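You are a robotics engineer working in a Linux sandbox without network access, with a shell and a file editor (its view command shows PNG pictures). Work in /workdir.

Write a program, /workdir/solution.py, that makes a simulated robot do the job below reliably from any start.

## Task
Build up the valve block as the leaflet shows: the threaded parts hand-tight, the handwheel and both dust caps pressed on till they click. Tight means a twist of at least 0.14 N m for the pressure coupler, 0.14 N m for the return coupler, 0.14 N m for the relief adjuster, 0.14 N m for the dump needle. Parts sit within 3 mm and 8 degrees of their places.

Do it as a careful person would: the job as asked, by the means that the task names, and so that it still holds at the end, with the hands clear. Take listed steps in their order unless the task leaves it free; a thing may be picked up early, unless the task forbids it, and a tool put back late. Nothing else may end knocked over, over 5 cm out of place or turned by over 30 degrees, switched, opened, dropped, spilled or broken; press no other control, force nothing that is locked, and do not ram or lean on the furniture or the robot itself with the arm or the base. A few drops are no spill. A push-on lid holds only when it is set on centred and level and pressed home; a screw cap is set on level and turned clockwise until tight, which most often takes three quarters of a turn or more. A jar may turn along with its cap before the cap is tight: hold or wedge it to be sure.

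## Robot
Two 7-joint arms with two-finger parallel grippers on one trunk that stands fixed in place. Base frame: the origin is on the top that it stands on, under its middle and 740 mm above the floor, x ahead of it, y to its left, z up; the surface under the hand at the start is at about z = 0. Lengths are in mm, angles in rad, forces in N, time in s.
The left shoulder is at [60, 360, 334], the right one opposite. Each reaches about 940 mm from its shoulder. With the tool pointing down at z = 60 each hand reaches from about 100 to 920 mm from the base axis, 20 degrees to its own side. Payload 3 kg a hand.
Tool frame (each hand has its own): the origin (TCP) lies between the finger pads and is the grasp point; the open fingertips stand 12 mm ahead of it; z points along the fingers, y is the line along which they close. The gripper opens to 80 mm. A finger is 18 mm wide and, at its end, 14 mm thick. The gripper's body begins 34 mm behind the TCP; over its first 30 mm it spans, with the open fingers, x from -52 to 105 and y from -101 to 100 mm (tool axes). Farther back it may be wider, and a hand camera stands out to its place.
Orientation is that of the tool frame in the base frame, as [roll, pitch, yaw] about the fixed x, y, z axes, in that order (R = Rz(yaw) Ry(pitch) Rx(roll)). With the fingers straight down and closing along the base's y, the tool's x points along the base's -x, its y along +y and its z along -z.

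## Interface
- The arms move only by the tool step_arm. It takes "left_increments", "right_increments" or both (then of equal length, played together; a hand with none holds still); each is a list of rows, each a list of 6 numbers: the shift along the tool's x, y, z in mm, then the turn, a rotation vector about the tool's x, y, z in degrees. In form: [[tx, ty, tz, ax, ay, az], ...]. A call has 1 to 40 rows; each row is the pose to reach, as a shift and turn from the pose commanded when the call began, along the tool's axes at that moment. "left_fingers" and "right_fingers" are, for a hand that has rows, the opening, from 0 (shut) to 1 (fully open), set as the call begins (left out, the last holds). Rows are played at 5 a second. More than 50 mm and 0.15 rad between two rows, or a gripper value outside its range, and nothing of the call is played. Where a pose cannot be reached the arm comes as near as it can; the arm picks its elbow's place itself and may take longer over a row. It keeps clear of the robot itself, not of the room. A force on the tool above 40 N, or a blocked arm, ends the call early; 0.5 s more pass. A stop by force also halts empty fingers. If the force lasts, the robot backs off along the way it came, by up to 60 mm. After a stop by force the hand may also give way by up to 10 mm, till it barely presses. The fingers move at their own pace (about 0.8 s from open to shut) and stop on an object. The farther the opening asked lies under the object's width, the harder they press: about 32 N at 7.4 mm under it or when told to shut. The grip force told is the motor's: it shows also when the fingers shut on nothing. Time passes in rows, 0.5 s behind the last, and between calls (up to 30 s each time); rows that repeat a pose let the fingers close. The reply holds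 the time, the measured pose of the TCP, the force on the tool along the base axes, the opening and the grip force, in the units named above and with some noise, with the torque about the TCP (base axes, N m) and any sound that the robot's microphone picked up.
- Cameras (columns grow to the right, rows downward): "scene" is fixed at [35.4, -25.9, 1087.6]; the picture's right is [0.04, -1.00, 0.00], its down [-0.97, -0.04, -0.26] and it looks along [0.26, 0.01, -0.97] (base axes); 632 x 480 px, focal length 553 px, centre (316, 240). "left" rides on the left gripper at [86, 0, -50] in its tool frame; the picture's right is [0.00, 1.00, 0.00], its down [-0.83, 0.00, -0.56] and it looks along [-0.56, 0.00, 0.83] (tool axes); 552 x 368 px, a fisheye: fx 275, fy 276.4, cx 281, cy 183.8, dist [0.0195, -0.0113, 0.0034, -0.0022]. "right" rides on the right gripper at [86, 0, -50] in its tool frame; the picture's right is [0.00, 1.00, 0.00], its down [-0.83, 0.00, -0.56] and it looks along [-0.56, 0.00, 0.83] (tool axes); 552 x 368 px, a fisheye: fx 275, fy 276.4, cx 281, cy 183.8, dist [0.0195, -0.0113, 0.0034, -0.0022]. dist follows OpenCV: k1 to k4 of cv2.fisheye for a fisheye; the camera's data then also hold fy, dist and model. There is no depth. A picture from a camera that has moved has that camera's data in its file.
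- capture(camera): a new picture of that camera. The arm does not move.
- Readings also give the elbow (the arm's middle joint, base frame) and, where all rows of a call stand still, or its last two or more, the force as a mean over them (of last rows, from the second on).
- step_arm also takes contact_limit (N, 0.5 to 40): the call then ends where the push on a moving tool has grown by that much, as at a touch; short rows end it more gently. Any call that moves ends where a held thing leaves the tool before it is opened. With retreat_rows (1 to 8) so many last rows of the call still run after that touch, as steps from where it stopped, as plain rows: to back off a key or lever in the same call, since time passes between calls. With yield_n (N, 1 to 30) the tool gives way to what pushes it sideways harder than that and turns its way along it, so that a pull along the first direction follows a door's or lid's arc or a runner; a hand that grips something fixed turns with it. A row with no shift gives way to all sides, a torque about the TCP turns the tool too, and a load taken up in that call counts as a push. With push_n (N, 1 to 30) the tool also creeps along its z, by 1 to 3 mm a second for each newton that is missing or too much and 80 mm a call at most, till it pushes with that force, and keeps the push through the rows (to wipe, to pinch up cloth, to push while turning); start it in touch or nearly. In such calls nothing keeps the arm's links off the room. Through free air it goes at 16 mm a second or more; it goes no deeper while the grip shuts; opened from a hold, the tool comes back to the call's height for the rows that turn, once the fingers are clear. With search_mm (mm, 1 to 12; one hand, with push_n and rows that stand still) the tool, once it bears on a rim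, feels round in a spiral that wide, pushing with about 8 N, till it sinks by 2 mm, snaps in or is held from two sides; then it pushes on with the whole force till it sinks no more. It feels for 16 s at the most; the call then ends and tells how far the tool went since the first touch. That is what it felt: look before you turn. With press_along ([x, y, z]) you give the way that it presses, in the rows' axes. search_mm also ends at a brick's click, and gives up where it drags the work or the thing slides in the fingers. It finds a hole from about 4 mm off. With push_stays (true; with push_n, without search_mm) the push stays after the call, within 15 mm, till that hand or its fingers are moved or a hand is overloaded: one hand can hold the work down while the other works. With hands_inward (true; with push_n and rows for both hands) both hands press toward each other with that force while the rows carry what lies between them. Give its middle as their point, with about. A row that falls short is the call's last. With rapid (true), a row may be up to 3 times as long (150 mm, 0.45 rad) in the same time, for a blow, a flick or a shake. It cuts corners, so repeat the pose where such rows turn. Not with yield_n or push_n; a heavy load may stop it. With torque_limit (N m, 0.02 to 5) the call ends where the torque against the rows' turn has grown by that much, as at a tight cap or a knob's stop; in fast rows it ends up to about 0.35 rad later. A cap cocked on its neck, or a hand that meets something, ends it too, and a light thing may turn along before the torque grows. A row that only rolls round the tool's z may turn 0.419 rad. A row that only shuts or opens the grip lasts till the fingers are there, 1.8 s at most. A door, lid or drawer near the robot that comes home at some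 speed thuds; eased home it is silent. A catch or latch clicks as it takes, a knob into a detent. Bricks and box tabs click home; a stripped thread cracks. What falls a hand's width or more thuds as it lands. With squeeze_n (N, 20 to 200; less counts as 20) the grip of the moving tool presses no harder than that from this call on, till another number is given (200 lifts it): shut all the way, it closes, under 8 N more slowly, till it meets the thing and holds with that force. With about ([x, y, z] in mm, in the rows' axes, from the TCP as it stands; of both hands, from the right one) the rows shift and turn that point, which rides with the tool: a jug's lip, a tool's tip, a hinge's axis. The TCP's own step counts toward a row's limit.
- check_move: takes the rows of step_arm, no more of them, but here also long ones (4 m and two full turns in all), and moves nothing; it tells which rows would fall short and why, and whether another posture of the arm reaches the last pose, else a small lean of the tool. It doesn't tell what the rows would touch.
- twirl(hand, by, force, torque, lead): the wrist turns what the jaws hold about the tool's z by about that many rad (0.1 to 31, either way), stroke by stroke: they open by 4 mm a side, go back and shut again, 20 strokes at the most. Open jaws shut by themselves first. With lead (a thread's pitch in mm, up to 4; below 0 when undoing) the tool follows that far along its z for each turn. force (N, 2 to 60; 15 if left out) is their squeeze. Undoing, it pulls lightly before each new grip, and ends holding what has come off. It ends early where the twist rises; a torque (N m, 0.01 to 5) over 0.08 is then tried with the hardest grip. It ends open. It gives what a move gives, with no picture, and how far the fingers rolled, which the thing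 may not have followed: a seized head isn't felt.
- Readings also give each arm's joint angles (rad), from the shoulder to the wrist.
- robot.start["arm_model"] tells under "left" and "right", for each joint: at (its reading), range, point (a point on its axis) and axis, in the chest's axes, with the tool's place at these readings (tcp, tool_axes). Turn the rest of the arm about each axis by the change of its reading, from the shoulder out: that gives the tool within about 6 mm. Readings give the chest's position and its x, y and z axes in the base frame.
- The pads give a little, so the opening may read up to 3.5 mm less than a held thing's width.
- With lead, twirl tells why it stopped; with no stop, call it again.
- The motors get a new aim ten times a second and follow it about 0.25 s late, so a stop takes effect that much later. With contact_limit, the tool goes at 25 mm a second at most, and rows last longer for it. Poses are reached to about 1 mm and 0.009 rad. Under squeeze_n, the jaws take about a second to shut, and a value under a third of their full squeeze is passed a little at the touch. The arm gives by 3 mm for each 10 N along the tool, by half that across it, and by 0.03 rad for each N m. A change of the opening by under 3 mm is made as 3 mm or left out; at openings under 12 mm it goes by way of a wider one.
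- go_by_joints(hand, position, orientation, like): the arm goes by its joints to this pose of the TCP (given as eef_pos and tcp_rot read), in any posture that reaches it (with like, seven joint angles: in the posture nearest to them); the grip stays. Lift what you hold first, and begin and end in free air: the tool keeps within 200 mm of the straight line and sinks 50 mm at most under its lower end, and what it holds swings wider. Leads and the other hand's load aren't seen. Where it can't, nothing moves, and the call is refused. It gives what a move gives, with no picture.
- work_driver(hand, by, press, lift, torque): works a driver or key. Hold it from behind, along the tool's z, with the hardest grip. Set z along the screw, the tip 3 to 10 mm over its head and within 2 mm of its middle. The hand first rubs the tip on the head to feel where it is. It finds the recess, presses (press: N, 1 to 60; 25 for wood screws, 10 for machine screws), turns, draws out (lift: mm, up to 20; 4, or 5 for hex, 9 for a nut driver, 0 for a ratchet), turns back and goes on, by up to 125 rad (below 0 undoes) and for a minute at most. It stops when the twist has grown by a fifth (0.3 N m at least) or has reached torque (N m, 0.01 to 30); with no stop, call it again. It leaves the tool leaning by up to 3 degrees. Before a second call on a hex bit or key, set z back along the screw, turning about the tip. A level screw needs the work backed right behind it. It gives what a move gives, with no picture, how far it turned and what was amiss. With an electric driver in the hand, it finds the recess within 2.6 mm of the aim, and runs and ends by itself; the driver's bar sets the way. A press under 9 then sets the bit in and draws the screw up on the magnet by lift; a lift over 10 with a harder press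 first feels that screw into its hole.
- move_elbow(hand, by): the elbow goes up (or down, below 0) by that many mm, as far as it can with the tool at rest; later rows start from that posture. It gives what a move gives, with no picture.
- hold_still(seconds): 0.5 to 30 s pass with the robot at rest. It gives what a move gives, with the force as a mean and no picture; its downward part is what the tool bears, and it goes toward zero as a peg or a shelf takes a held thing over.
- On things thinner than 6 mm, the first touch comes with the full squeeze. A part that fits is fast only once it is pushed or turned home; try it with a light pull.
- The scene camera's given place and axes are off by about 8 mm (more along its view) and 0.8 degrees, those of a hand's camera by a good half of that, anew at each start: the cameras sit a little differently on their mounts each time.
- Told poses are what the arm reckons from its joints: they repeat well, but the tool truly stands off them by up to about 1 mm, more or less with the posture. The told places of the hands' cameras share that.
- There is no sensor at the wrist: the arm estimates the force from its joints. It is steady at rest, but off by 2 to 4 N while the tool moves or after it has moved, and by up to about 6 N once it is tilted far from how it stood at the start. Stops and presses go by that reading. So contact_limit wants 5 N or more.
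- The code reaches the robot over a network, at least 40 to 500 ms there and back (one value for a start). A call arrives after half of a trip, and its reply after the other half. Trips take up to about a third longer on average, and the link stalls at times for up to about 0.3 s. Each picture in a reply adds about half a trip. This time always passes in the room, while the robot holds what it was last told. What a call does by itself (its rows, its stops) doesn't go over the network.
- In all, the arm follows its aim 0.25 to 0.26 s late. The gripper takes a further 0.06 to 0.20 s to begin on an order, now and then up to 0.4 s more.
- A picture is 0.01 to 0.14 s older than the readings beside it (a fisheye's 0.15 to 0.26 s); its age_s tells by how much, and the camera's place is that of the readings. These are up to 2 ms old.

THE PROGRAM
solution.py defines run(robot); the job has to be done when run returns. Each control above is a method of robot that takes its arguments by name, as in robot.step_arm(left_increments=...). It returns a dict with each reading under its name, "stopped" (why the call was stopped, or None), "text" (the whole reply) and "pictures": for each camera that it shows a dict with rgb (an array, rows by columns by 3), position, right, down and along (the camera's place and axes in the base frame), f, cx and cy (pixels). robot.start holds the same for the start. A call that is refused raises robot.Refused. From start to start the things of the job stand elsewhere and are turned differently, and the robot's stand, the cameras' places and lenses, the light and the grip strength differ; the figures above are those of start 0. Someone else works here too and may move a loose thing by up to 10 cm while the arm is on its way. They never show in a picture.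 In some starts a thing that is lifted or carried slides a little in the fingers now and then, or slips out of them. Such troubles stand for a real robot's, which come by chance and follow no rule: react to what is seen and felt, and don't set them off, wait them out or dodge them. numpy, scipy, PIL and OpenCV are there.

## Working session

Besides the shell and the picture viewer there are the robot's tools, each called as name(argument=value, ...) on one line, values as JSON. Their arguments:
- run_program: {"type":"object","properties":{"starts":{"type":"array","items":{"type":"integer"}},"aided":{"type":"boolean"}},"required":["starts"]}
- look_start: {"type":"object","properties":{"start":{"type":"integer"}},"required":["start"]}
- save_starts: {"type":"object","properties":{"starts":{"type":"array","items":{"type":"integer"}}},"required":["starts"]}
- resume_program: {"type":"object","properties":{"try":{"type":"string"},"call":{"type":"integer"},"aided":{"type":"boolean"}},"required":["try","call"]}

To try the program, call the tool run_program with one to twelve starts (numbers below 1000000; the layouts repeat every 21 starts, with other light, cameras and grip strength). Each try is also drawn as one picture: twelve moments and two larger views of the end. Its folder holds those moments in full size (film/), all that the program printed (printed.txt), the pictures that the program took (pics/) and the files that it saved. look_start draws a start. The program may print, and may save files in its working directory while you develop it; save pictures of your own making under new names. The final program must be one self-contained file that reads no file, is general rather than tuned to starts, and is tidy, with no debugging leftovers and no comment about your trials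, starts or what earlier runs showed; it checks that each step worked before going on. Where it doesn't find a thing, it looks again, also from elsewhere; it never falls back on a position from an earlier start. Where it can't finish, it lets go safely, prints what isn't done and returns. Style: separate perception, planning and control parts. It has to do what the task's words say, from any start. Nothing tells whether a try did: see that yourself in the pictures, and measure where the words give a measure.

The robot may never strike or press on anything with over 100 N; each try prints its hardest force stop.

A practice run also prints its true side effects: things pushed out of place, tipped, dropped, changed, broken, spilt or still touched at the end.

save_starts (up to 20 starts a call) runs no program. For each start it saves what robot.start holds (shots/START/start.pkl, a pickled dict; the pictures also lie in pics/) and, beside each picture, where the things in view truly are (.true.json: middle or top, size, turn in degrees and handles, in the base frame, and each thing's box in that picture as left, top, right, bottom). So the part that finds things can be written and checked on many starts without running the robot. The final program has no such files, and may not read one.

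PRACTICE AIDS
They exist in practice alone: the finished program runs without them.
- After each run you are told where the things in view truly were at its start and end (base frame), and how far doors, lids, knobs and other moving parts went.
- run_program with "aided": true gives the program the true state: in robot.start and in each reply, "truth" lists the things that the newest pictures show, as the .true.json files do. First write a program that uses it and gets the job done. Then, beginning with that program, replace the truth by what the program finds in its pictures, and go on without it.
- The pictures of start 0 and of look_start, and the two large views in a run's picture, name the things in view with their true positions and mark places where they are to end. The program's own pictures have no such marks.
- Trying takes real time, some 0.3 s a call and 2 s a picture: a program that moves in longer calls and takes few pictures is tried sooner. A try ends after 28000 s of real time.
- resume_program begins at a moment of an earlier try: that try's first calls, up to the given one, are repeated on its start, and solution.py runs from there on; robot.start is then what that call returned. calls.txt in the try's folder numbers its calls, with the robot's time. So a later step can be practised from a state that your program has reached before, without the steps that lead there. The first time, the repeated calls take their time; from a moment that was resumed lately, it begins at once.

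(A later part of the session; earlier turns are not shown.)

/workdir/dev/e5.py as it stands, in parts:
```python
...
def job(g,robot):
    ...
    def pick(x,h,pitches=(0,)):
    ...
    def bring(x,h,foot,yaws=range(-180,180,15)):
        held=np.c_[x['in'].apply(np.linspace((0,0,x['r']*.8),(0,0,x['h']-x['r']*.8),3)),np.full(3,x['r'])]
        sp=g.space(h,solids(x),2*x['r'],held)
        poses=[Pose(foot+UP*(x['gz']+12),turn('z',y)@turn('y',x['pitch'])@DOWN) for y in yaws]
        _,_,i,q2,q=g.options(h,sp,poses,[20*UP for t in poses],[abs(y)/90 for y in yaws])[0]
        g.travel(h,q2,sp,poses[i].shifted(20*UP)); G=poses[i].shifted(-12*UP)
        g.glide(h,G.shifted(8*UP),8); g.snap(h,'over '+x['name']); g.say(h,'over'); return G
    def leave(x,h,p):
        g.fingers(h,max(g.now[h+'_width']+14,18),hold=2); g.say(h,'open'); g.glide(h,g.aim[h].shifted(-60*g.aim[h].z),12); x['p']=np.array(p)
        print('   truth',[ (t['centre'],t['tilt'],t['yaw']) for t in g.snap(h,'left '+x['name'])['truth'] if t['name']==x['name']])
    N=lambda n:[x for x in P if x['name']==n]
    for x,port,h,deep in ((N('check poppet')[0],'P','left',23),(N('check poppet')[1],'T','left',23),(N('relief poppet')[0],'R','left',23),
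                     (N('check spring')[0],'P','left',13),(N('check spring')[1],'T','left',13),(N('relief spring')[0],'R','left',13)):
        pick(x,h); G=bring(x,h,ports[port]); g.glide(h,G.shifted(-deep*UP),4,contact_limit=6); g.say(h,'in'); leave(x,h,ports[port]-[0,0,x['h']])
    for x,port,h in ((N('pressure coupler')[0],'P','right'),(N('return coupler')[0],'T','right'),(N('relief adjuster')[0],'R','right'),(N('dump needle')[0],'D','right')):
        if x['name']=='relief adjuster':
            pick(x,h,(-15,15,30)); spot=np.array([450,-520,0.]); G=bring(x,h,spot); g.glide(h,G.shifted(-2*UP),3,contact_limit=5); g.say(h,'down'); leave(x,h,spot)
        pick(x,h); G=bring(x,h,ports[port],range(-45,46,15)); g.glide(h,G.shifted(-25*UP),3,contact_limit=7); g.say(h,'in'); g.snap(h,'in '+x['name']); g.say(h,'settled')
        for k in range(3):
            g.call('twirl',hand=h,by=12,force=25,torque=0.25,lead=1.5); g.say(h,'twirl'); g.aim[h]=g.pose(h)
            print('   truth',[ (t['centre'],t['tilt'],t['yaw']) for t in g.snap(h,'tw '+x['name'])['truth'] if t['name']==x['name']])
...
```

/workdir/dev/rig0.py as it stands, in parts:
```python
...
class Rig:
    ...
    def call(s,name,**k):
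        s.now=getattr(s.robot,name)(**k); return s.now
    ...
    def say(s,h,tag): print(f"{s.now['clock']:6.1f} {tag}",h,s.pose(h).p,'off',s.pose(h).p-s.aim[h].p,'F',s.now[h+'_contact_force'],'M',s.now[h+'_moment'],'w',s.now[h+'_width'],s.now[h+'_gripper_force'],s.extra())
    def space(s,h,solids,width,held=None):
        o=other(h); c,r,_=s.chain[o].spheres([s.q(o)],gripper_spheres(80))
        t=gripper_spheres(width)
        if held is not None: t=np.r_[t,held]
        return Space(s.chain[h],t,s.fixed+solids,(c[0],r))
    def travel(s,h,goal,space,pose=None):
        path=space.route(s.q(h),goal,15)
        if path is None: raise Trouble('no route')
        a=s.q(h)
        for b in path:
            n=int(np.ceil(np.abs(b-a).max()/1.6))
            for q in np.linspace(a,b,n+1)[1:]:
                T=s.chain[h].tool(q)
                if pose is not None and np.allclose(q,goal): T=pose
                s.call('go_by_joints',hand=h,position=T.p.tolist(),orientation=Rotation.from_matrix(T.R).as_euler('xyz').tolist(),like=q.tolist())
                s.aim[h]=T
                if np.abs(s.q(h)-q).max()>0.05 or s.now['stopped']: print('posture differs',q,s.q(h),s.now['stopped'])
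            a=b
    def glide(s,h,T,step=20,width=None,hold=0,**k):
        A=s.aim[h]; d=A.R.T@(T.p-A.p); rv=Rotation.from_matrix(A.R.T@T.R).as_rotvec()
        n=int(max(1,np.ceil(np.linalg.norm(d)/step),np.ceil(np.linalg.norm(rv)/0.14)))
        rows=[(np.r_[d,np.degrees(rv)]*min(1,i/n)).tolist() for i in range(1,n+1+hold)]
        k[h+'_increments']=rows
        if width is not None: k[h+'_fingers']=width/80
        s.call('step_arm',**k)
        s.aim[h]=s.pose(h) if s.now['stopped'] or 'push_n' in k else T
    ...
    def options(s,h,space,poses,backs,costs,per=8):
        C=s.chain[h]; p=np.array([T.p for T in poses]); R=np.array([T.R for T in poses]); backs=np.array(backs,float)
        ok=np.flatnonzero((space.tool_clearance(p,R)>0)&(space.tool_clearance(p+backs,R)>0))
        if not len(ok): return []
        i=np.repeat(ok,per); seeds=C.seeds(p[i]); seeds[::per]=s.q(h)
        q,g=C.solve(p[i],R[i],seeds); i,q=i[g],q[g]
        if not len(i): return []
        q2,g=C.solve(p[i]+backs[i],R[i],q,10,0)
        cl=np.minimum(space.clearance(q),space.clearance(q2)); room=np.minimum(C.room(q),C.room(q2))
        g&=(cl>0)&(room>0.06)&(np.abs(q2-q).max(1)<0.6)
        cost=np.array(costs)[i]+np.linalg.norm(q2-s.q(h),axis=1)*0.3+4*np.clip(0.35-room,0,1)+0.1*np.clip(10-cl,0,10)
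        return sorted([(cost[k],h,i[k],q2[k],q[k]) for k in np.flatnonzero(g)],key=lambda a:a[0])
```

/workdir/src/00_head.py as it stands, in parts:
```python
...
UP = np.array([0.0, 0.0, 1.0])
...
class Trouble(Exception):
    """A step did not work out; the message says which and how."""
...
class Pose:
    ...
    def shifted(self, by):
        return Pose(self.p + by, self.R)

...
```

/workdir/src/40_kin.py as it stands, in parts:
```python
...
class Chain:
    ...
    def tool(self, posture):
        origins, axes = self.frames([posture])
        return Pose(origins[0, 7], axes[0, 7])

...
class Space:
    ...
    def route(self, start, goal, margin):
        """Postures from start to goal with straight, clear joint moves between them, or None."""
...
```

```bash
cd /workdir && cat runs/008_start0/printed.txt | cut -c1-330; cat t2.py; cat t3.py; cat show.py; ls v pics | head -50
```

```text
pick check poppet (15, 0) [ 0.09  0.04  0.03  2.83 -0.    0.28  0.39] [ 0.11  0.25  0.01  2.79 -0.02  0.1   0.41]
   5.3 pre left [423.9 314.3  92.5] off [-0.1  0.3 -0.5] F [0.1, -0.3, 0.8] M [0.0, 0.1, 0.01] w 80.0 0.1 {}
   6.3 settled left [424.1 313.8  92.9] off [ 0.1 -0.2 -0.1] F [0.2, -0.6, 0.9] M [0.03, 0.1, 0.03] w 80.0 0.0 {'left_mean force': [0.26, -0.53, 0.92], 'right_mean force': [1.28, 0.51, -1.81]}
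   9.2 at left [423.8 314.1  38.1] off [-0.2  0.1  0.1] F [-0.1, -0.2, 1.0] M [0.03, 0.03, 0.0] w 32.1 0.1 {}
[0.12 0.25 0.01 2.79 0.01 0.1  0.38]
  10.2 settled left [423.7 314.1  37.9] off [-0.3  0.1 -0.1] F [0.0, -0.4, 0.6] M [0.05, 0.01, -0.03] w 32.1 0.1 {'left_mean force': [-0.05, -0.44, 0.7], 'right_mean force': [1.31, 0.53, -1.79]}
  12.1 shut left [423.7 314.2  37.9] off [-0.3  0.2 -0.1] F [0.1, -0.4, 0.7] M [0.07, 0.02, -0.02] w 6.1 32.0 {'left_mean force': [-0.04, -0.41, 0.71], 'right_mean force': [1.3, 0.52, -1.77]}
  14.7 lifted left [423.3 314.3  92.7] off [-0.7  0.3 -0.3] F [0.3, -1.0, -0.6] M [0.05, 0.18, -0.05] w 6.1 32.3 {'left_mean force': [0.38, -0.99, -0.71], 'right_mean force': [1.26, 0.54, -1.8]}
  19.0 over left [317.8 -43.9 106. ] off [-0.2  0.1  0. ] F [0.1, -1.3, 0.0] M [0.15, 0.03, -0.04] w 6.3 32.8 {'left_mean force': [0.08, -1.28, -0.06], 'right_mean force': [1.6, -0.19, -1.53]}
  21.2 in left [318.1 -44.3  74.7] off [ 0.1 -0.3 -0.3] F [-0.8, -0.3, 0.9] M [0.06, 0.09, 0.06] w 6.5 31.9 {}
  22.6 open left [318.1 -44.2  74.7] off [ 0.1 -0.2 -0.3] F [-0.8, -0.4, 1.3] M [0.05, 0.11, 0.03] w 20.4 0.1 {'left_mean force': [-0.84, -0.43, 1.26], 'right_mean force': [1.61, -0.25, -1.52]}
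   truth [([318.0, -44.0, 51.0], 0, -15.0), ([437.0, 181.0, 21.0], 0, 113.0)]
pick check poppet (30, 0) [ 0.22  0.14  0.2   2.67 -0.09  0.34  1.03] [ 0.3   0.32  0.1   2.63 -0.18  0.19  1.1 ]
  28.4 pre left [437.5 181.2  93.1] off [0.5 0.2 0.1] F [0.0, -0.7, 0.8] M [0.01, 0.05, 0.13] w 80.0 0.1 {}
  29.4 settled left [437.5 181.2  93. ] off [0.5 0.2 0. ] F [0.0, -0.8, 0.7] M [0.02, 0.05, 0.12] w 80.0 0.0 {'left_mean force': [-0.01, -0.78, 0.71], 'right_mean force': [0.76, 1.22, -1.24]}
  32.2 at left [436.8 181.4  37.9] off [-0.2  0.4 -0.1] F [0.3, -0.5, 0.7] M [0.08, 0.06, -0.01] w 32.5 0.0 {}
[ 0.3   0.33  0.1   2.63 -0.19  0.18  1.11]
  33.3 settled left [436.7 181.4  38.1] off [-0.3  0.4  0.1] F [0.3, -0.5, 0.7] M [0.07, 0.07, -0.01] w 32.5 0.0 {'left_mean force': [0.36, -0.55, 0.67], 'right_mean force': [0.82, 1.27, -1.19]}
  35.2 shut left [436.7 181.4  38. ] off [-0.3  0.4  0. ] F [0.4, -0.6, 0.7] M [0.1, 0.06, -0.02] w 6.5 32.2 {'left_mean force': [0.35, -0.54, 0.7], 'right_mean force': [0.87, 1.28, -1.21]}
  37.8 lifted left [436.5 181.3  92.6] off [-0.5  0.3 -0.4] F [-0.1, -1.5, 0.0] M [0.06, 0.05, -0.03] w 6.5 32.1 {'left_mean force': [-0.13, -1.53, -0.01], 'right_mean force': [0.86, 1.28, -1.23]}
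  41.6 over left [ 317.9 -116.3  106. ] off [-0.1 -0.3  0. ] F [-0.4, -0.8, 1.6] M [0.15, -0.02, 0.09] w 6.5 31.8 {'left_mean force': [-0.26, -0.78, 1.68], 'right_mean force': [1.07, 0.55, -0.62]}
  43.9 in left [ 317.8 -116.    75.2] off [-0.2  0.   0.2] F [-0.1, -0.5, 1.2] M [0.12, 0.17, 0.1] w 6.5 32.1 {}
  45.6 open left [ 317.8 -116.    75. ] off [-0.2  0.   0. ] F [-0.3, -0.6, 1.3] M [0.14, 0.16, 0.09] w 20.4 0.1 {'left_mean force': [-0.31, -0.59, 1.32], 'right_mean force': [1.07, 0.56, -0.65]}
   truth [([318.0, -44.0, 51.0], 0, -15.0), ([318.0, -116.0, 51.0], 0, 84.0)]
pick relief poppet (-180, 0) [ 0.65  0.32  0.6   2.46  2.72 -0.45  1.61] [ 0.87  0.44  0.4   2.45  2.59 -0.32  1.76]
  55.3 pre left [190.4  75.4  93.1] off [ 0.4 -0.6  0.1] F [0.2, -0.5, 0.0] M [0.18, 0.15, 0.01] w 79.8 0.0 {}
  56.4 settled left [189.9  75.5  93. ] off [-0.1 -0.5  0. ] F [-0.3, -0.6, 0.1] M [0.19, 0.08, -0.06] w 79.8 0.1 {'left_mean force': [-0.35, -0.62, 0.06], 'right_mean force': [1.27, 0.24, -1.21]}
  59.4 at left [190.  76.  38.] off [0. 0. 0.] F [-0.3, -0.6, 1.0] M [0.1, 0.06, 0.1] w 35.2 0.0 {}
[ 0.83  0.45  0.45  2.46  2.53 -0.33  1.83]
  60.5 settled left [190.1  76.1  38.3] off [0.1 0.1 0.3] F [-0.3, -0.6, 0.8] M [0.09, 0.07, 0.11] w 35.2 0.1 {'left_mean force': [-0.27, -0.51, 0.91], 'right_mean force': [1.24, 0.29, -1.23]}
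  62.3 shut left [190.1  76.1  38.3] off [0.1 0.1 0.3] F [-0.4, -0.4, 1.0] M [0.08, 0.07, 0.11] w 8.2 32.9 {'left_mean force': [-0.28, -0.46, 0.96], 'right_mean force': [1.25, 0.3, -1.22]}
  65.0 lifted left [189.8  76.   92.9] off [-0.2  0.  -0.1] F [0.3, 0.0, -0.5] M [-0.05, 0.17, -0.09] w 8.2 32.4 {'left_mean force': [0.23, -0.04, -0.6], 'right_mean force': [1.25, 0.28, -1.2]}
Traceback (most recent call last):
  File "solution.py", line 374, in run
    try: job(g,robot)
         ~~~^^^^^^^^^
  File "solution.py", line 412, in job
    pick(x,h); G=bring(x,h,ports[port]); g.glide(h,G.shifted(-deep*UP),4,contact_limit=6); g.say(h,'in'); leave(x,h,ports[port]-[0,0,x['h']])
                 ~~~~~^^^^^^^^^^^^^^^^^
  File "solution.py", line 404, in bring
    g.travel(h,q2,sp,poses[i].shifted(20*UP)); G=poses[i].shifted(-12*UP)
    ~~~~~~~~^^^^^^^^^^^^^^^^^^^^^^^^^^^^^^^^^
  File "solution.py", line 341, in travel
    s.call('go_by_joints',hand=h,position=T.p.tolist(),orientation=Rotation.from_matrix(T.R).as_euler('xyz').tolist(),like=q.tolist())
    ~~~~~~^^^^^^^^^^^^^^^^^^^^^^^^^^^^^^^^^^^^^^^^^^^^^^^^^^^^^^^^^^^^^^^^^^^^^^^^^^^^^^^^^^^^^^^^^^^^^^^^^^^^^^^^^^^^^^^^^^^^^^^^^^^^
  File "solution.py", line 324, in call
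    s.now=getattr(s.robot,name)(**k); return s.now
          ~~~~~~~~~~~~~~~~~~~~~^^^^^
Refused: it found no way there; nothing moved
import pickle,time,sys
exec(open('src/00_head.py').read()); exec(open('src/40_kin.py').read())
np.set_printoptions(precision=2,suppress=True,linewidth=200)
d=pickle.load(open('shots/0/start.pkl','rb')); L=pickle.load(open('layouts.pkl','rb'))
C={h:Chain(h,d) for h in HANDS}
if __name__=='__main__':
  print(C['right'].tool([0.279, -0.56, 0.4, 2.489, 0.22, 1.187, 0.539]).p,C['left'].tool([0.188, -0.611, 0.492, 2.791, 0.342, 0.941, 1.614]), C['left'].tool_turn, C['right'].tool_turn)
  PARK={'left':np.array([-1.0,-0.3,0,1.9,0,1.5,0]),'right':np.array([-1.0,-0.3,0,1.9,0,1.5,0])}
  print(C['left'].tool(PARK['left']).p)
  GH={'check poppet':36,'relief poppet':36,'check spring':28,'relief spring':28,'pressure coupler':50,'return coupler':44,'relief adjuster':30,'dump needle':42,'pressure dust cap':15,'return dust cap':17,'dump handwheel':15}
  for l in L:
    T=L[l]; lf=[x for x in T if x['name']=='leaflet'][0]
    b=[x for x in T if 'board' in x['name']][0]; bc=np.array(b['centre'][:2])+[0,235 if 'coup' in b['name'] else -235]
    fixed=mast_solids()+foot_solids(C['left'].shoulder)+foot_solids(C['right'].shoulder)
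    fixed+=[box(level(*bc),(-57,-72,0),(57,72,60)),box(level(*bc),(-72,-115,0),(72,115,14)),box(level(*bc),(-15,-92,0),(15,92,35)),box(level(bc[0],bc[1]+235),(-55,-85,0),(55,85,20)),box(level(bc[0],bc[1]-235),(-62,-75,0),(62,75,24))]
    F=level(*lf['centre'][:2],0,lf['yaw']+90)@Pose(np.array([-96.,0,0]),turn('y',27))
    fixed.append(box(F,(0,-212,0),(120,212,300)))
    P=[x for x in T if x['name'] in GH]
    for x in P:
        if x['tilt']: continue
        sol=fixed+[cylinder(level(*y['centre'][:2]),y['size'][0]/2,0,y['foot_top_z'][1]) for y in P if np.linalg.norm(np.subtract(y['centre'],x['centre']))>5]
        p=np.array([*x['centre'][:2],x['foot_top_z'][0]+GH[x['name']]]); res=[]; t=time.time()
        for pitches in ((0,),(-25,-15,15,30,45,55)):
          for h in HANDS:
            o=HANDS[1-HANDS.index(h)]; c,r,_=C[o].spheres([PARK[o]],gripper_spheres(80))
            sp=Space(C[h],gripper_spheres(x['size'][0]+18),sol,(c[0],r))
            Y=[(y,pt) for y in range(-180,180,15) for pt in pitches]
            R=np.array([turn('z',y)@turn('y',pt)@DOWN for y,pt in Y]); pp=np.array([[p[0],p[1],max(p[2],2+12*np.cos(np.radians(pt))+9*abs(np.sin(np.radians(pt))))] for y,pt in Y])
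            ok=np.flatnonzero(sp.tool_clearance(pp,R)>0)
            if not len(ok): continue
            i=np.repeat(ok,8); q,g=C[h].solve(pp[i],R[i],C[h].seeds(pp[i])); i,q=i[g],q[g]
            if not len(i): continue
            cl=sp.clearance(q); i,q=i[cl>0],q[cl>0]
            if not len(i): continue
            q2,g=C[h].solve(pp[i]-R[i][:,:,2]*55,R[i],q,10,0)
            g&=(sp.clearance(q2)>0)&(C[h].room(q2)>0.06)&(C[h].room(q)>0.06)&(np.abs(q2-q).max(1)<0.6)
            if g.any(): res.append((h,sorted(set(Y[k] for k in i[g]),key=lambda a:abs(a[1]))))
          if res: break
        if not res or res[0][1][0][1]!=0: print(l,x['name'],p,round(time.time()-t,1),[(h,len(a),a[:3]) for h,a in res])
from t2 import *
import glob
log=pickle.load(open('runs/010_start5/log.pkl','rb'))
ch=C['right']; S=ch.shoulder
bb=[box(level(60,-360),(-154,-95,0),(72,95,140))]
def hand_pts():
    g=np.stack(np.meshgrid(np.linspace(-31,31,5),np.linspace(-102,102,15),np.linspace(-126,-34,7)),-1).reshape(-1,3); return g
def row(q):
    c,r,l=ch.spheres([q],gripper_spheres(40)); c=c[0]; r=r-np.where(l<7,8,0)
    nh=len(HAND_SPHERES); i0=np.flatnonzero(l==7)[0]; l=l.copy(); r[i0:i0+nh]-=3; l[i0+nh-2:i0+nh]=8; l[i0+nh:]=9
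    d=distance_to(bb,c)-r
    o,a=ch.frames([q])
    l1=[box(Pose(o[0,0],a[0,0]),(-55,-129,-192),(55,55,55))]; l2=[box(Pose(o[0,1],a[0,1]),(-55,-194,-55),(55,55,129))]
    D=np.linalg.norm(c[:,None]-c,axis=2)-r[:,None]-r
    e=distance_to(l1,c)-r
    f=lambda x:np.array(x).round().astype(int)
    return f([d[l==k].min() for k in (6,7,8,9)]),f([e[l==k].min() for k in (4,5,6,7,8)]),f([D[l==k][:,l<=1].min() for k in (4,5,6,7,8)])
for mast,why,qb,back,qj,p,R,out in log:
    if 'body' in why: print(*row(qb),back,qb)
import json,sys,pickle,glob,os
L={}
for s in range(40):
    if not os.path.exists(f'shots/{s}'): continue
    d=pickle.load(open(f'shots/{s}/start.pkl','rb'))
    for c in('scene','left','right'):
        t=json.load(open(f'shots/{s}/pics/000_{c}.true.json'))['things']
        for x in t:
            L.setdefault(s%21,{})[(x['name'],tuple(int(a) for a in x['centre']))]=x
    if s in(0,21,1,22,9,30): print(s,d['left_eef_pos'], d['right_eef_pos'], d['pictures']['scene']['position'],d['pictures']['scene']['f'],d['pictures']['left']['f'],d['pictures']['left']['position'])
for l in sorted(L):
    v=L[l]
    parts=[x for x in v.values() if x['name'] not in('leaflet','poppet board','coupler board')]
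    print(l,len(parts),[ (x['name'],x['centre'],x['yaw'],x['size'] if x['name']=='leaflet' else '') for x in v.values() if x['name'] in('leaflet','poppet board','coupler board')])
    for x in parts:
        if x['tilt']: print('      ',x)
pics:

v:
a.png
b.png
c.png
s0.png
sc0.png
sc12.png
sc18.png
sc6.png
```

View /workdir/start0/pics/000_scene.png

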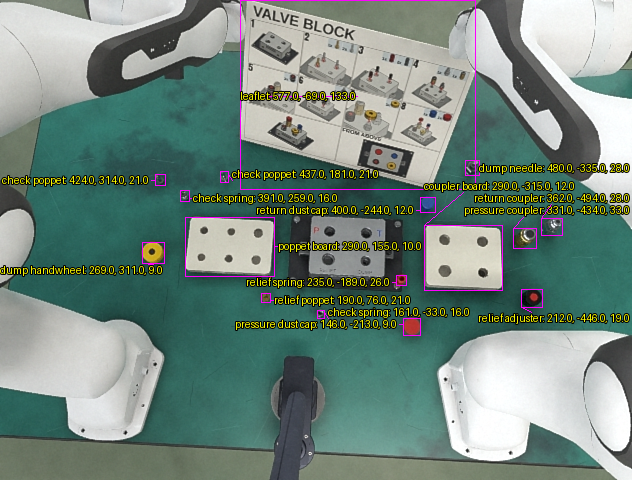

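```bash
cd /workdir && python - <<'E'
s=open('dev/rig0.py').read()
old=s[s.index("    def travel"):s.index("    def glide")]
new='''    def travel(s,h,goal,space,pose=None):
        for attempt in range(6):
            path=space.route(s.q(h),goal,15+8*attempt)
            if path is None: continue
            a=s.q(h)
            try:
              for b in path:
                n=int(np.ceil(np.abs(b-a).max()/1.6))
                for q in np.linspace(a,b,n+1)[1:]:
                    T=s.chain[h].tool(q)
                    if pose is not None and np.allclose(q,goal): T=pose
                    s.call('go_by_joints',hand=h,position=T.p.tolist(),orientation=Rotation.from_matrix(T.R).as_euler('xyz').tolist(),like=q.tolist())
                    s.aim[h]=T
                    if np.abs(s.q(h)-q).max()>0.1 or s.now['stopped']: print('posture differs',q,s.q(h),s.now['stopped'])
                a=b
              return
            except s.robot.Refused as e:
                print('refused',s.q(h),q); s.glide(h,s.aim[h].shifted(40*UP))
        raise Trouble('no route')
'''
s=s.replace(old,new)
s=s.replace("+0.1*np.clip(10-cl,0,10)","+0.1*np.clip(10-cl,0,10)+3*(np.abs(q[:,4])>1.8)")
open('dev/rig0.py','w').write(s)
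s=open('dev/e5.py').read()
s=s.replace("(N('relief poppet')[0],'R','left',23)","(N('relief poppet')[0],'R','right',23)").replace("(N('relief spring')[0],'R','left',13)","(N('relief spring')[0],'R','right',13)")
s=s.replace("""        pick(x,h); G=bring(x,h,ports[port]); g.glide""","""        pick(x,h,(0,-15,15,30)); 
        if x['pitch']: spot=np.array([450,-520,0.]); G=bring(x,h,spot); g.glide(h,G.shifted(-2*UP),3,contact_limit=5); g.say(h,'down'); leave(x,h,spot); pick(x,'right'); h='right'
        G=bring(x,h,ports[port]); g.glide""")
open('dev/e5.py','w').write(s)
E
cat src/00_head.py src/40_kin.py dev/rig0.py dev/e5.py > solution.py
```

```text
(no output)
```

run_program(starts=[0], aided=true)

```text
start 0: the program ran to its end; ended at 759 s after 318 calls; force stops 1, the hardest at 40 N; side effects: none; picture: runs/011_start0/film.png
truly, at the start (base frame, mm): check poppet middle [424.0, 314.0, 21.0], turned -2.0 degrees; check spring middle [391.0, 259.0, 16.0], turned 79.0 degrees; check poppet middle [437.0, 181.0, 21.0], turned 113.0 degrees; check spring middle [161.0, -33.0, 16.0], turned -72.0 degrees; relief poppet middle [190.0, 76.0, 21.0], turned 13.0 degrees; relief spring middle [235.0, -189.0, 26.0], turned 8.0 degrees; pressure coupler middle [331.0, -434.0, 33.0], turned -158.0 degrees; return coupler middle [362.0, -494.0, 28.0], turned 168.0 degrees; relief adjuster middle [212.0, -446.0, 19.0], turned 11.0 degrees; dump needle middle [480.0, -335.0, 28.0], turned -171.0 degrees; pressure dust cap middle [146.0, -213.0, 9.0], turned 122.0 degrees; return dust cap middle [400.0, -244.0, 12.0], turned -155.0 degrees; dump handwheel middle [269.0, 311.0, 9.0], turned -121.0 degrees; leaflet middle [577.0, -69.0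, 133.0], turned -103.0 degrees; poppet board middle [290.0, 155.0, 10.0], turned -90.0 degrees; coupler board middle [290.0, -315.0, 12.0], turned -90.0 degrees
truly, at the end (base frame, mm): check poppet middle [318.0, -44.0, 51.0], turned -16.0 degrees; check spring middle [318.0, -44.0, 58.0], turned 78.0 degrees; check poppet middle [318.0, -116.0, 51.0], turned 84.0 degrees; check spring middle [318.0, -116.0, 58.0], turned 61.0 degrees; relief poppet middle [262.0, -44.0, 51.0], turned -78.0 degrees; relief spring middle [262.0, -44.0, 58.0], turned -8.0 degrees; pressure coupler middle [331.0, -433.0, 33.0], turned -161.0 degrees; return coupler middle [318.0, -116.0, 78.0], turned -124.0 degrees; relief adjuster middle [262.0, -44.0, 70.0], turned 81.0 degrees; dump needle middle [262.0, -116.0, 70.0], turned 150.0 degrees; pressure dust cap middle [146.0, -213.0, 9.0], turned 122.0 degrees; return dust cap middle [400.0, -244.0, 12.0], turned -155.0 degrees; dump handwheel middle [269.0, 311.0, 9.0], turned -121.0 degrees; coupler board middle [290.0, -315.0, 12.0], turned -90.0 degrees; poppet board middle [290.0, 155.0, 10.0], turned -90.0 degrees; leaflet middle [577.0, -69.0, 133.0], turned -103.0 degrees
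.01, 1.08, -0.66]}
 595.0 shut right [ 480.2 -334.7   44.9] off [ 0.2  0.3 -0.1] F [1.1, 0.3, -0.1] M [0.04, 0.19, 0.05] w 23.2 31.9 {'left_mean force': [-0.07, -0.82, 2.07], 'right_mean force': [0.84, 0.57, -0.17]}
 597.7 lifted right [ 480.1 -335.    99.8] off [ 0.1  0.  -0.2] F [0.2, 0.2, -2.8] M [0.06, 0.07, -0.04] w 23.2 31.7 {'left_mean force': [-0.15, -0.77, 2.2], 'right_mean force': [0.14, 0.25, -2.66]}
 603.6 over right [ 262.1 -116.2  112.8] off [ 0.1 -0.2 -0.2] F [0.3, 0.6, -1.4] M [-0.07, 0.05, -0.01] w 23.2 32.1 {'left_mean force': [-0.36, -1.0, 1.9], 'right_mean force': [0.32, 0.54, -1.15]}
 606.1 in right [ 262.  -116.3   91.9] off [0. 0. 0.] F [0.7, -0.1, -0.6] M [-0.03, 0.26, 0.12] w 23.2 32.1 {'stopped': "stopped in row 9 (right hand): the force on the tool changed by as much as was asked; the commanded pose now lies on the row's line, as far along as the tool got", 'stopped in row 9 (right hand)': "the force on the tool changed by as much as was asked; the commanded pose now lies on the row's line, as far along as the tool got"}
 607.1 settled right [ 262.  -116.3   91.9] off [0. 0. 0.] F [0.6, 0.3, -1.4] M [-0.03, 0.24, 0.12] w 23.2 32.0 {'left_mean force': [-0.37, -0.97, 1.91], 'right_mean force': [0.69, 0.13, -1.17]}
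 657.6 twirl right [ 261.9 -116.    89.3] off [-0.1  0.3 -2.6] F [0.7, 0.2, -0.5] M [0.17, 0.19, 0.02] w 36.4 0.0 {'left_mean force': [-0.3, -0.95, 1.87], 'right_mean force': [0.75, 0.28, -0.49], 'fingers rolled': 12.008, 'strokes': 6}
   truth [([262.0, -116.0, 73.0], 0, -179.0)]
 711.3 twirl right [ 261.5 -116.    87.4] off [-0.4  0.  -1.9] F [1.3, 0.3, -1.0] M [-0.21, 0.08, -0.03] w 37.4 0.1 {'left_mean force': [-0.84, -0.41, 2.08], 'right_mean force': [1.28, 0.48, -1.03], 'fingers rolled': 12.008, 'strokes': 6}
   truth [([262.0, -116.0, 71.0], 0, -146.0)]
 753.5 twirl right [ 260.4 -114.9   88.3] off [-1.1  1.1  0.9] F [-0.6, -2.0, 3.4] M [-0.15, 0.09, -0.09] w 15.4 16.5 {'stopped': 'the force on the tool passed its limit at 40 N (the readings are from after the stop); the commanded pose is now the measured one', 'stops so far': '1, the hardest at 40 N', 'fingers rolled': 11.153, 'strokes': 4}
   truth [([262.0, -116.0, 70.0], 0, 150.0)]
 756.5 open right [ 260.4 -115.    88.3] off [ 0.  -0.1  0. ] F [0.7, 0.7, -1.4] M [-0.15, 0.12, -0.04] w 29.1 0.1 {'left_mean force': [-0.79, -0.36, 2.2], 'right_mean force': [0.69, 0.64, -1.05], 'stops so far': '1, the hardest at 40 N'}
   truth [([262.0, -116.0, 70.0], 0, 150.0)]
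```

```bash
cd /workdir && sed -e "s/'left_mean force': \[[^]]*\],\? \?//; s/'right_mean force': \[[^]]*\],\? \?//; s/, 'stopped in row.*//; s/the commanded pose now lies.*//" runs/011_start0/printed.txt | grep -v -E "settled| pre | at |^\[|open" | cut -c1-260 | tail -n +11
```

```text
  45.9 in left [ 317.7 -116.    75.1] off [-0.3  0.   0.1] F [1.2, -1.3, -0.5] M [0.14, 0.1, 0.06] w 6.5 32.1 {}
   truth [([318.0, -44.0, 51.0], 0, -16.0), ([318.0, -116.0, 51.0], 0, 84.0)]
pick relief poppet (90, 0) [ 0.78  0.24  0.45  2.54 -0.27  0.4  -0.09] [ 0.91  0.4   0.29  2.5  -0.43  0.28  0.02]
  66.4 shut right [189.8  76.   37.6] off [-0.2  0.  -0.4] F [1.0, 0.5, -1.0] M [-0.13, 0.13, 0.02] w 8.2 32.0 {}
  69.0 lifted right [189.5  75.8  93. ] off [-0.5 -0.2  0. ] F [0.7, 0.5, -1.7] M [-0.28, 0.24, -0.08] w 8.2 32.1 {}
  73.6 over right [261.8 -43.9 106.2] off [-0.2  0.1  0.2] F [0.2, 2.5, -0.7] M [-0.4, 0.09, 0.02] w 8.2 32.1 {}
  75.8 in right [261.8 -44.3  74.6] off [-0.2 -0.3 -0.4] F [2.3, 0.2, -0.9] M [-0.14, 0.24, 0.1] w 8.2 32.2 {}
   truth [([262.0, -44.0, 51.0], 0, -78.0)]
pick check spring (15, 0) [-1.37 -0.25  1.87  2.83  0.81  0.34 -0.01] [-1.72 -0.49  2.31  2.71  1.33  0.36 -0.4 ]
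  97.4 shut left [391. 259.  28.] off [0. 0. 0.] F [0.3, -0.4, 0.0] M [0.11, -0.07, -0.01] w 12.9 31.4 {}
 100.0 lifted left [390.8 259.   82.9] off [-0.2  0.  -0.1] F [-0.3, -1.4, -0.1] M [0.16, -0.04, -0.13] w 12.9 31.9 {}
 104.2 over left [318.1 -43.9  96.1] off [0.1 0.1 0.1] F [-0.2, -0.9, 0.8] M [0.04, 0.09, 0.01] w 12.8 32.2 {}
 106.1 in left [317.9 -44.1  75.2] off [-0.1 -0.1  0.2] F [0.1, -0.6, 0.5] M [0.06, 0.0, 0.06] w 12.8 32.1 {}
   truth [([318.0, -44.0, 58.0], 0, 78.0), ([161.0, -33.0, 16.0], 0, -72.0)]
pick check spring (-150, 0) [-0.64 -0.35  2.11  2.65  0.8   0.43 -1.87] [-0.86 -0.53  2.4   2.56  1.12  0.39 -2.1 ]
 123.8 shut left [160.5 -33.1  28. ] off [-0.5 -0.1  0. ] F [-0.4, -0.7, 0.8] M [-0.02, -0.1, 0.01] w 12.8 32.0 {}
 126.5 lifted left [160.8 -33.1  83.1] off [-0.2 -0.1  0.1] F [1.4, -0.7, 0.0] M [0.08, 0.19, 0.02] w 12.8 32.0 {}
 134.1 over left [ 318.2 -115.7   96.2] off [0.2 0.3 0.2] F [-0.5, -0.9, 0.6] M [0.12, 0.03, -0.03] w 12.8 32.2 {}
 135.9 in left [ 318.4 -116.    75.2] off [0.4 0.  0.2] F [-0.4, -0.8, 0.1] M [0.04, -0.09, -0.07] w 12.8 32.4 {}
   truth [([318.0, -44.0, 58.0], 0, 78.0), ([318.0, -116.0, 58.0], 0, 61.0)]
pick relief spring (30, 15) [-0.5  -0.69  1.53  2.91  1.06  0.95 -0.53] [-0.72 -0.72  1.88  2.88  1.32  0.87 -0.66]
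 156.6 shut right [ 234.8 -188.5   37.6] off [-0.2  0.5 -0.4] F [0.3, -0.8, -0.3] M [-0.03, 0.14, 0.05] w 15.8 32.4 {}
 159.3 lifted right [ 247.4 -182.    91.2] off [ 0.07 -0.12  0.07] F [0.2, 0.1, 0.1] M [-0.14, 0.18, -0.16] w 15.8 32.3 {}
 166.1 over right [ 449.8 -519.9   35.6] off [-0.2  0.1 -0.4] F [0.1, 0.3, -0.3] M [-0.12, 0.12, 0.0] w 15.8 31.6 {}
 167.8 down right [ 449.8 -519.7   27.5] off [0. 0. 0.] F [0.3, -0.7, -0.9] M [-0.09, 0.13, -0.02] w 15.8 32.1 {'stopped': "stopped in row 4 (right hand): the force on the tool changed by as much as was asked; 
   truth [([450.0, -520.0, 16.0], 0, -22.0)]
pick relief spring (-15, 0) [-2.17 -0.61  1.95  2.56  1.09  0.64 -0.88] [-2.34 -0.73  2.17  2.49  1.31  0.61 -1.02]
 181.3 shut right [ 450.3 -520.3   28.3] off [ 0.3 -0.3  0.3] F [1.4, 1.3, -0.8] M [-0.26, 0.18, 0.11] w 15.8 31.6 {}
 183.9 lifted right [ 450.1 -520.1   82.4] off [ 0.1 -0.1 -0.6] F [1.6, -0.4, -1.4] M [0.09, 0.28, -0.02] w 15.8 31.7 {}
 190.8 over right [262.  -43.7  95.9] off [ 0.   0.3 -0.1] F [1.3, 0.3, -2.2] M [-0.11, 0.26, -0.01] w 15.8 32.4 {}
 192.7 in right [262.5 -43.9  74.5] off [ 0.5  0.1 -0.5] F [-0.1, -0.2, -0.1] M [0.12, 0.01, 0.05] w 15.8 32.2 {}
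   truth [([262.0, -44.0, 58.0], 0, -8.0)]
pick pressure coupler (-15, 0) [-1.36 -1.14  1.57  2.96  1.49  1.15 -0.9 ] [-1.49 -1.15  1.83  2.91  1.72  1.1  -0.98]
 208.7 shut right [ 330.4 -434.    51.9] off [-0.6  0.  -0.1] F [-0.9, -0.6, 0.1] M [0.06, -0.09, 0.03] w 28.9 32.3 {}
 211.1 lifted right [ 330.5 -433.6  100.4] off [-0.1  0.  -0.2] F [0.1, -0.7, -1.1] M [0.06, 0.23, 0.03] w 0.0 21.9 {}
 217.8 over right [317.9 -43.5 119.8] off [-0.1  0.5 -0.2] F [0.9, -0.2, -1.0] M [0.0, 0.16, -0.12] w 0.0 22.0 {}
 220.6 in right [317.8 -44.1  87.1] off [-0.2 -0.1  0.1] F [1.8, 0.5, -0.4] M [-0.28, 0.32, -0.13] w 0.0 22.0 {}
 223.8 twirl right [317.8 -44.2  87.1] off [-0.2 -0.2  0.1] F [1.8, 0.3, -0.3] M [-0.27, 0.33, -0.12] w 0.0 21.4 {'stopped': 'the jaws are shut, and hold nothing', 'fingers rolled': 0.0, 'strokes': 0}
   truth [([331.0, -433.0, 33.0], 0, -161.0)]
 227.1 twirl right [317.8 -44.2  87.1] off [0. 0. 0.] F [1.9, 0.4, -0.4] M [-0.28, 0.33, -0.13] w 0.0 22.3 {'stopped': 'the jaws are shut, and hold nothing', 'fingers rolled': 0.0, 'strokes': 0}
   truth [([331.0, -433.0, 33.0], 0, -161.0)]
 230.3 twirl right [317.8 -44.2  87.1] off [0. 0. 0.] F [1.9, 0.2, -0.4] M [-0.25, 0.33, -0.13] w 0.0 22.1 {'stopped': 'the jaws are shut, and hold nothing', 'fingers rolled': 0.0, 'strokes': 0}
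   truth [([331.0, -433.0, 33.0], 0, -161.0)]
   truth [([331.0, -433.0, 33.0], 0, -161.0)]
pick return coupler (-75, 0) [-0.57 -0.08  0.17  2.94  0.05  0.28  0.86] [-0.49  0.16  0.04  2.91 -0.1   0.07  0.96]
posture differs [-0.22 -0.08  0.32  2.86  0.05  0.37  0.84] [-0.11 -0.07  0.19  2.86  0.03  0.38  0.85] None
 247.3 shut right [ 362.  -493.8   47.9] off [ 0.   0.2 -0.1] F [0.6, 0.3, -1.2] M [-0.14, 0.05, 0.14] w 23.1 32.1 {}
 249.9 lifted right [ 362.3 -494.1  102.9] off [ 0.3 -0.1 -0.1] F [1.3, 0.2, -1.2] M [-0.02, 0.17, -0.19] w 23.1 32.0 {}
 254.3 over right [ 317.8 -116.3  116. ] off [-0.2 -0.3  0. ] F [1.6, -0.3, -1.7] M [-0.03, 0.29, -0.01] w 23.1 31.6 {}
 256.2 in right [ 318.3 -116.1  104.1] off [0. 0. 0.] F [2.1, -0.9, -1.3] M [0.03, 0.33, 0.06] w 23.1 31.8 {'stopped': "stopped in row 6 (right hand): the force on the tool changed by as much as was asked; 
 307.4 twirl right [ 317.4 -116.1  101.2] off [-0.9  0.  -2.9] F [0.6, 0.0, 0.4] M [-0.02, 0.13, 0.16] w 36.3 0.0 {'fingers rolled': 12.008, 'strokes': 5}
   truth [([318.0, -116.0, 82.0], 0, -92.0)]
 359.8 twirl right [ 317.6 -116.2   97.7] off [ 0.2 -0.1 -3.5] F [0.0, -0.4, -0.5] M [0.02, 0.12, 0.09] w 37.4 0.1 {'fingers rolled': 12.008, 'strokes': 6}
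   truth [([318.0, -116.0, 79.0], 0, -59.0)]
   truth [([318.0, -116.0, 78.0], 0, -124.0)]
   truth [([318.0, -116.0, 78.0], 0, -124.0)]
pick relief adjuster (-30, 30) [-1.8  -0.98  1.68  2.88  1.07  1.32 -0.78] [-1.87 -0.99  1.92  2.91  1.27  1.23 -0.84]
 404.9 shut right [ 211.6 -445.7   33.1] off [-0.4  0.3  0.1] F [2.7, -0.4, 0.8] M [-0.13, 0.07, 0.11] w 31.3 32.3 {}
 407.5 lifted right [ 235.8 -459.1   80.6] off [-0.02  0.65 -0.03] F [0.3, -0.2, -1.6] M [-0.07, 0.12, -0.26] w 31.2 31.4 {}
 411.7 over right [ 449.7 -520.2   41. ] off [-0.3 -0.2  0. ] F [2.1, 0.1, -2.9] M [-0.28, 0.44, -0.17] w 31.2 31.7 {}
 413.2 down right [ 450.4 -520.    34.2] off [0. 0. 0.] F [2.6, -0.9, -0.7] M [-0.15, 0.24, -0.14] w 31.3 32.1 {'stopped': "stopped in row 4 (right hand): the force on the tool changed by as much as was asked; 
   truth [([450.0, -520.0, 19.0], 0, 41.0)]
pick relief adjuster (-30, 0) [-2.08 -0.75  1.86  2.55  1.21  0.78 -0.68] [-2.22 -0.85  2.06  2.49  1.39  0.74 -0.78]
 426.6 shut right [ 449.9 -520.1   32.7] off [-0.1 -0.1 -0.3] F [0.9, 0.0, -1.6] M [-0.06, 0.07, 0.02] w 31.3 31.9 {}
 429.2 lifted right [ 449.6 -519.8   87.9] off [-0.4  0.2 -0.1] F [0.2, 0.1, -3.6] M [-0.12, 0.2, 0.07] w 31.3 31.7 {}
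 451.6 over right [261.9 -44.4 100.9] off [-0.1 -0.4 -0.1] F [0.8, 0.1, -1.7] M [-0.19, 0.03, 0.07] w 31.0 31.5 {}
 453.3 in right [261.7 -44.5  89.2] off [0. 0. 0.] F [1.7, 0.8, -3.1] M [-0.15, 0.22, 0.03] w 31.0 32.1 {'stopped': "stopped in row 6 (right hand): the force on the tool changed by as much as was asked; 
 507.1 twirl right [260.2 -44.6  85.9] off [-1.5 -0.1 -3.3] F [0.9, 1.5, 0.3] M [-0.11, 0.37, 0.05] w 48.1 0.0 {'fingers rolled': 12.008, 'strokes': 6}
   truth [([262.0, -44.0, 73.0], 0, 109.0)]
 561.2 twirl right [260.4 -44.4  83.4] off [ 0.2  0.2 -2.5] F [0.0, -0.6, -2.2] M [-0.04, -0.08, -0.11] w 48.1 0.1 {'fingers rolled': 12.008, 'strokes': 6}
   truth [([262.0, -44.0, 70.0], 0, 142.0)]
   truth [([262.0, -44.0, 70.0], 0, 81.0)]
   truth [([262.0, -44.0, 70.0], 0, 81.0)]
pick dump needle (30, 0) [-0.8   0.18  0.79  2.65 -0.35  0.38 -0.21] [-0.57  0.37  0.5   2.59 -0.67  0.28  0.02]
 595.0 shut right [ 480.2 -334.7   44.9] off [ 0.2  0.3 -0.1] F [1.1, 0.3, -0.1] M [0.04, 0.19, 0.05] w 23.2 31.9 {}
 597.7 lifted right [ 480.1 -335.    99.8] off [ 0.1  0.  -0.2] F [0.2, 0.2, -2.8] M [0.06, 0.07, -0.04] w 23.2 31.7 {}
 603.6 over right [ 262.1 -116.2  112.8] off [ 0.1 -0.2 -0.2] F [0.3, 0.6, -1.4] M [-0.07, 0.05, -0.01] w 23.2 32.1 {}
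 606.1 in right [ 262.  -116.3   91.9] off [0. 0. 0.] F [0.7, -0.1, -0.6] M [-0.03, 0.26, 0.12] w 23.2 32.1 {'stopped': "stopped in row 9 (right hand): the force on the tool changed by as much as was asked; 
 657.6 twirl right [ 261.9 -116.    89.3] off [-0.1  0.3 -2.6] F [0.7, 0.2, -0.5] M [0.17, 0.19, 0.02] w 36.4 0.0 {'fingers rolled': 12.008, 'strokes': 6}
   truth [([262.0, -116.0, 73.0], 0, -179.0)]
 711.3 twirl right [ 261.5 -116.    87.4] off [-0.4  0.  -1.9] F [1.3, 0.3, -1.0] M [-0.21, 0.08, -0.03] w 37.4 0.1 {'fingers rolled': 12.008, 'strokes': 6}
   truth [([262.0, -116.0, 71.0], 0, -146.0)]
   truth [([262.0, -116.0, 70.0], 0, 150.0)]
   truth [([262.0, -116.0, 70.0], 0, 150.0)]
```

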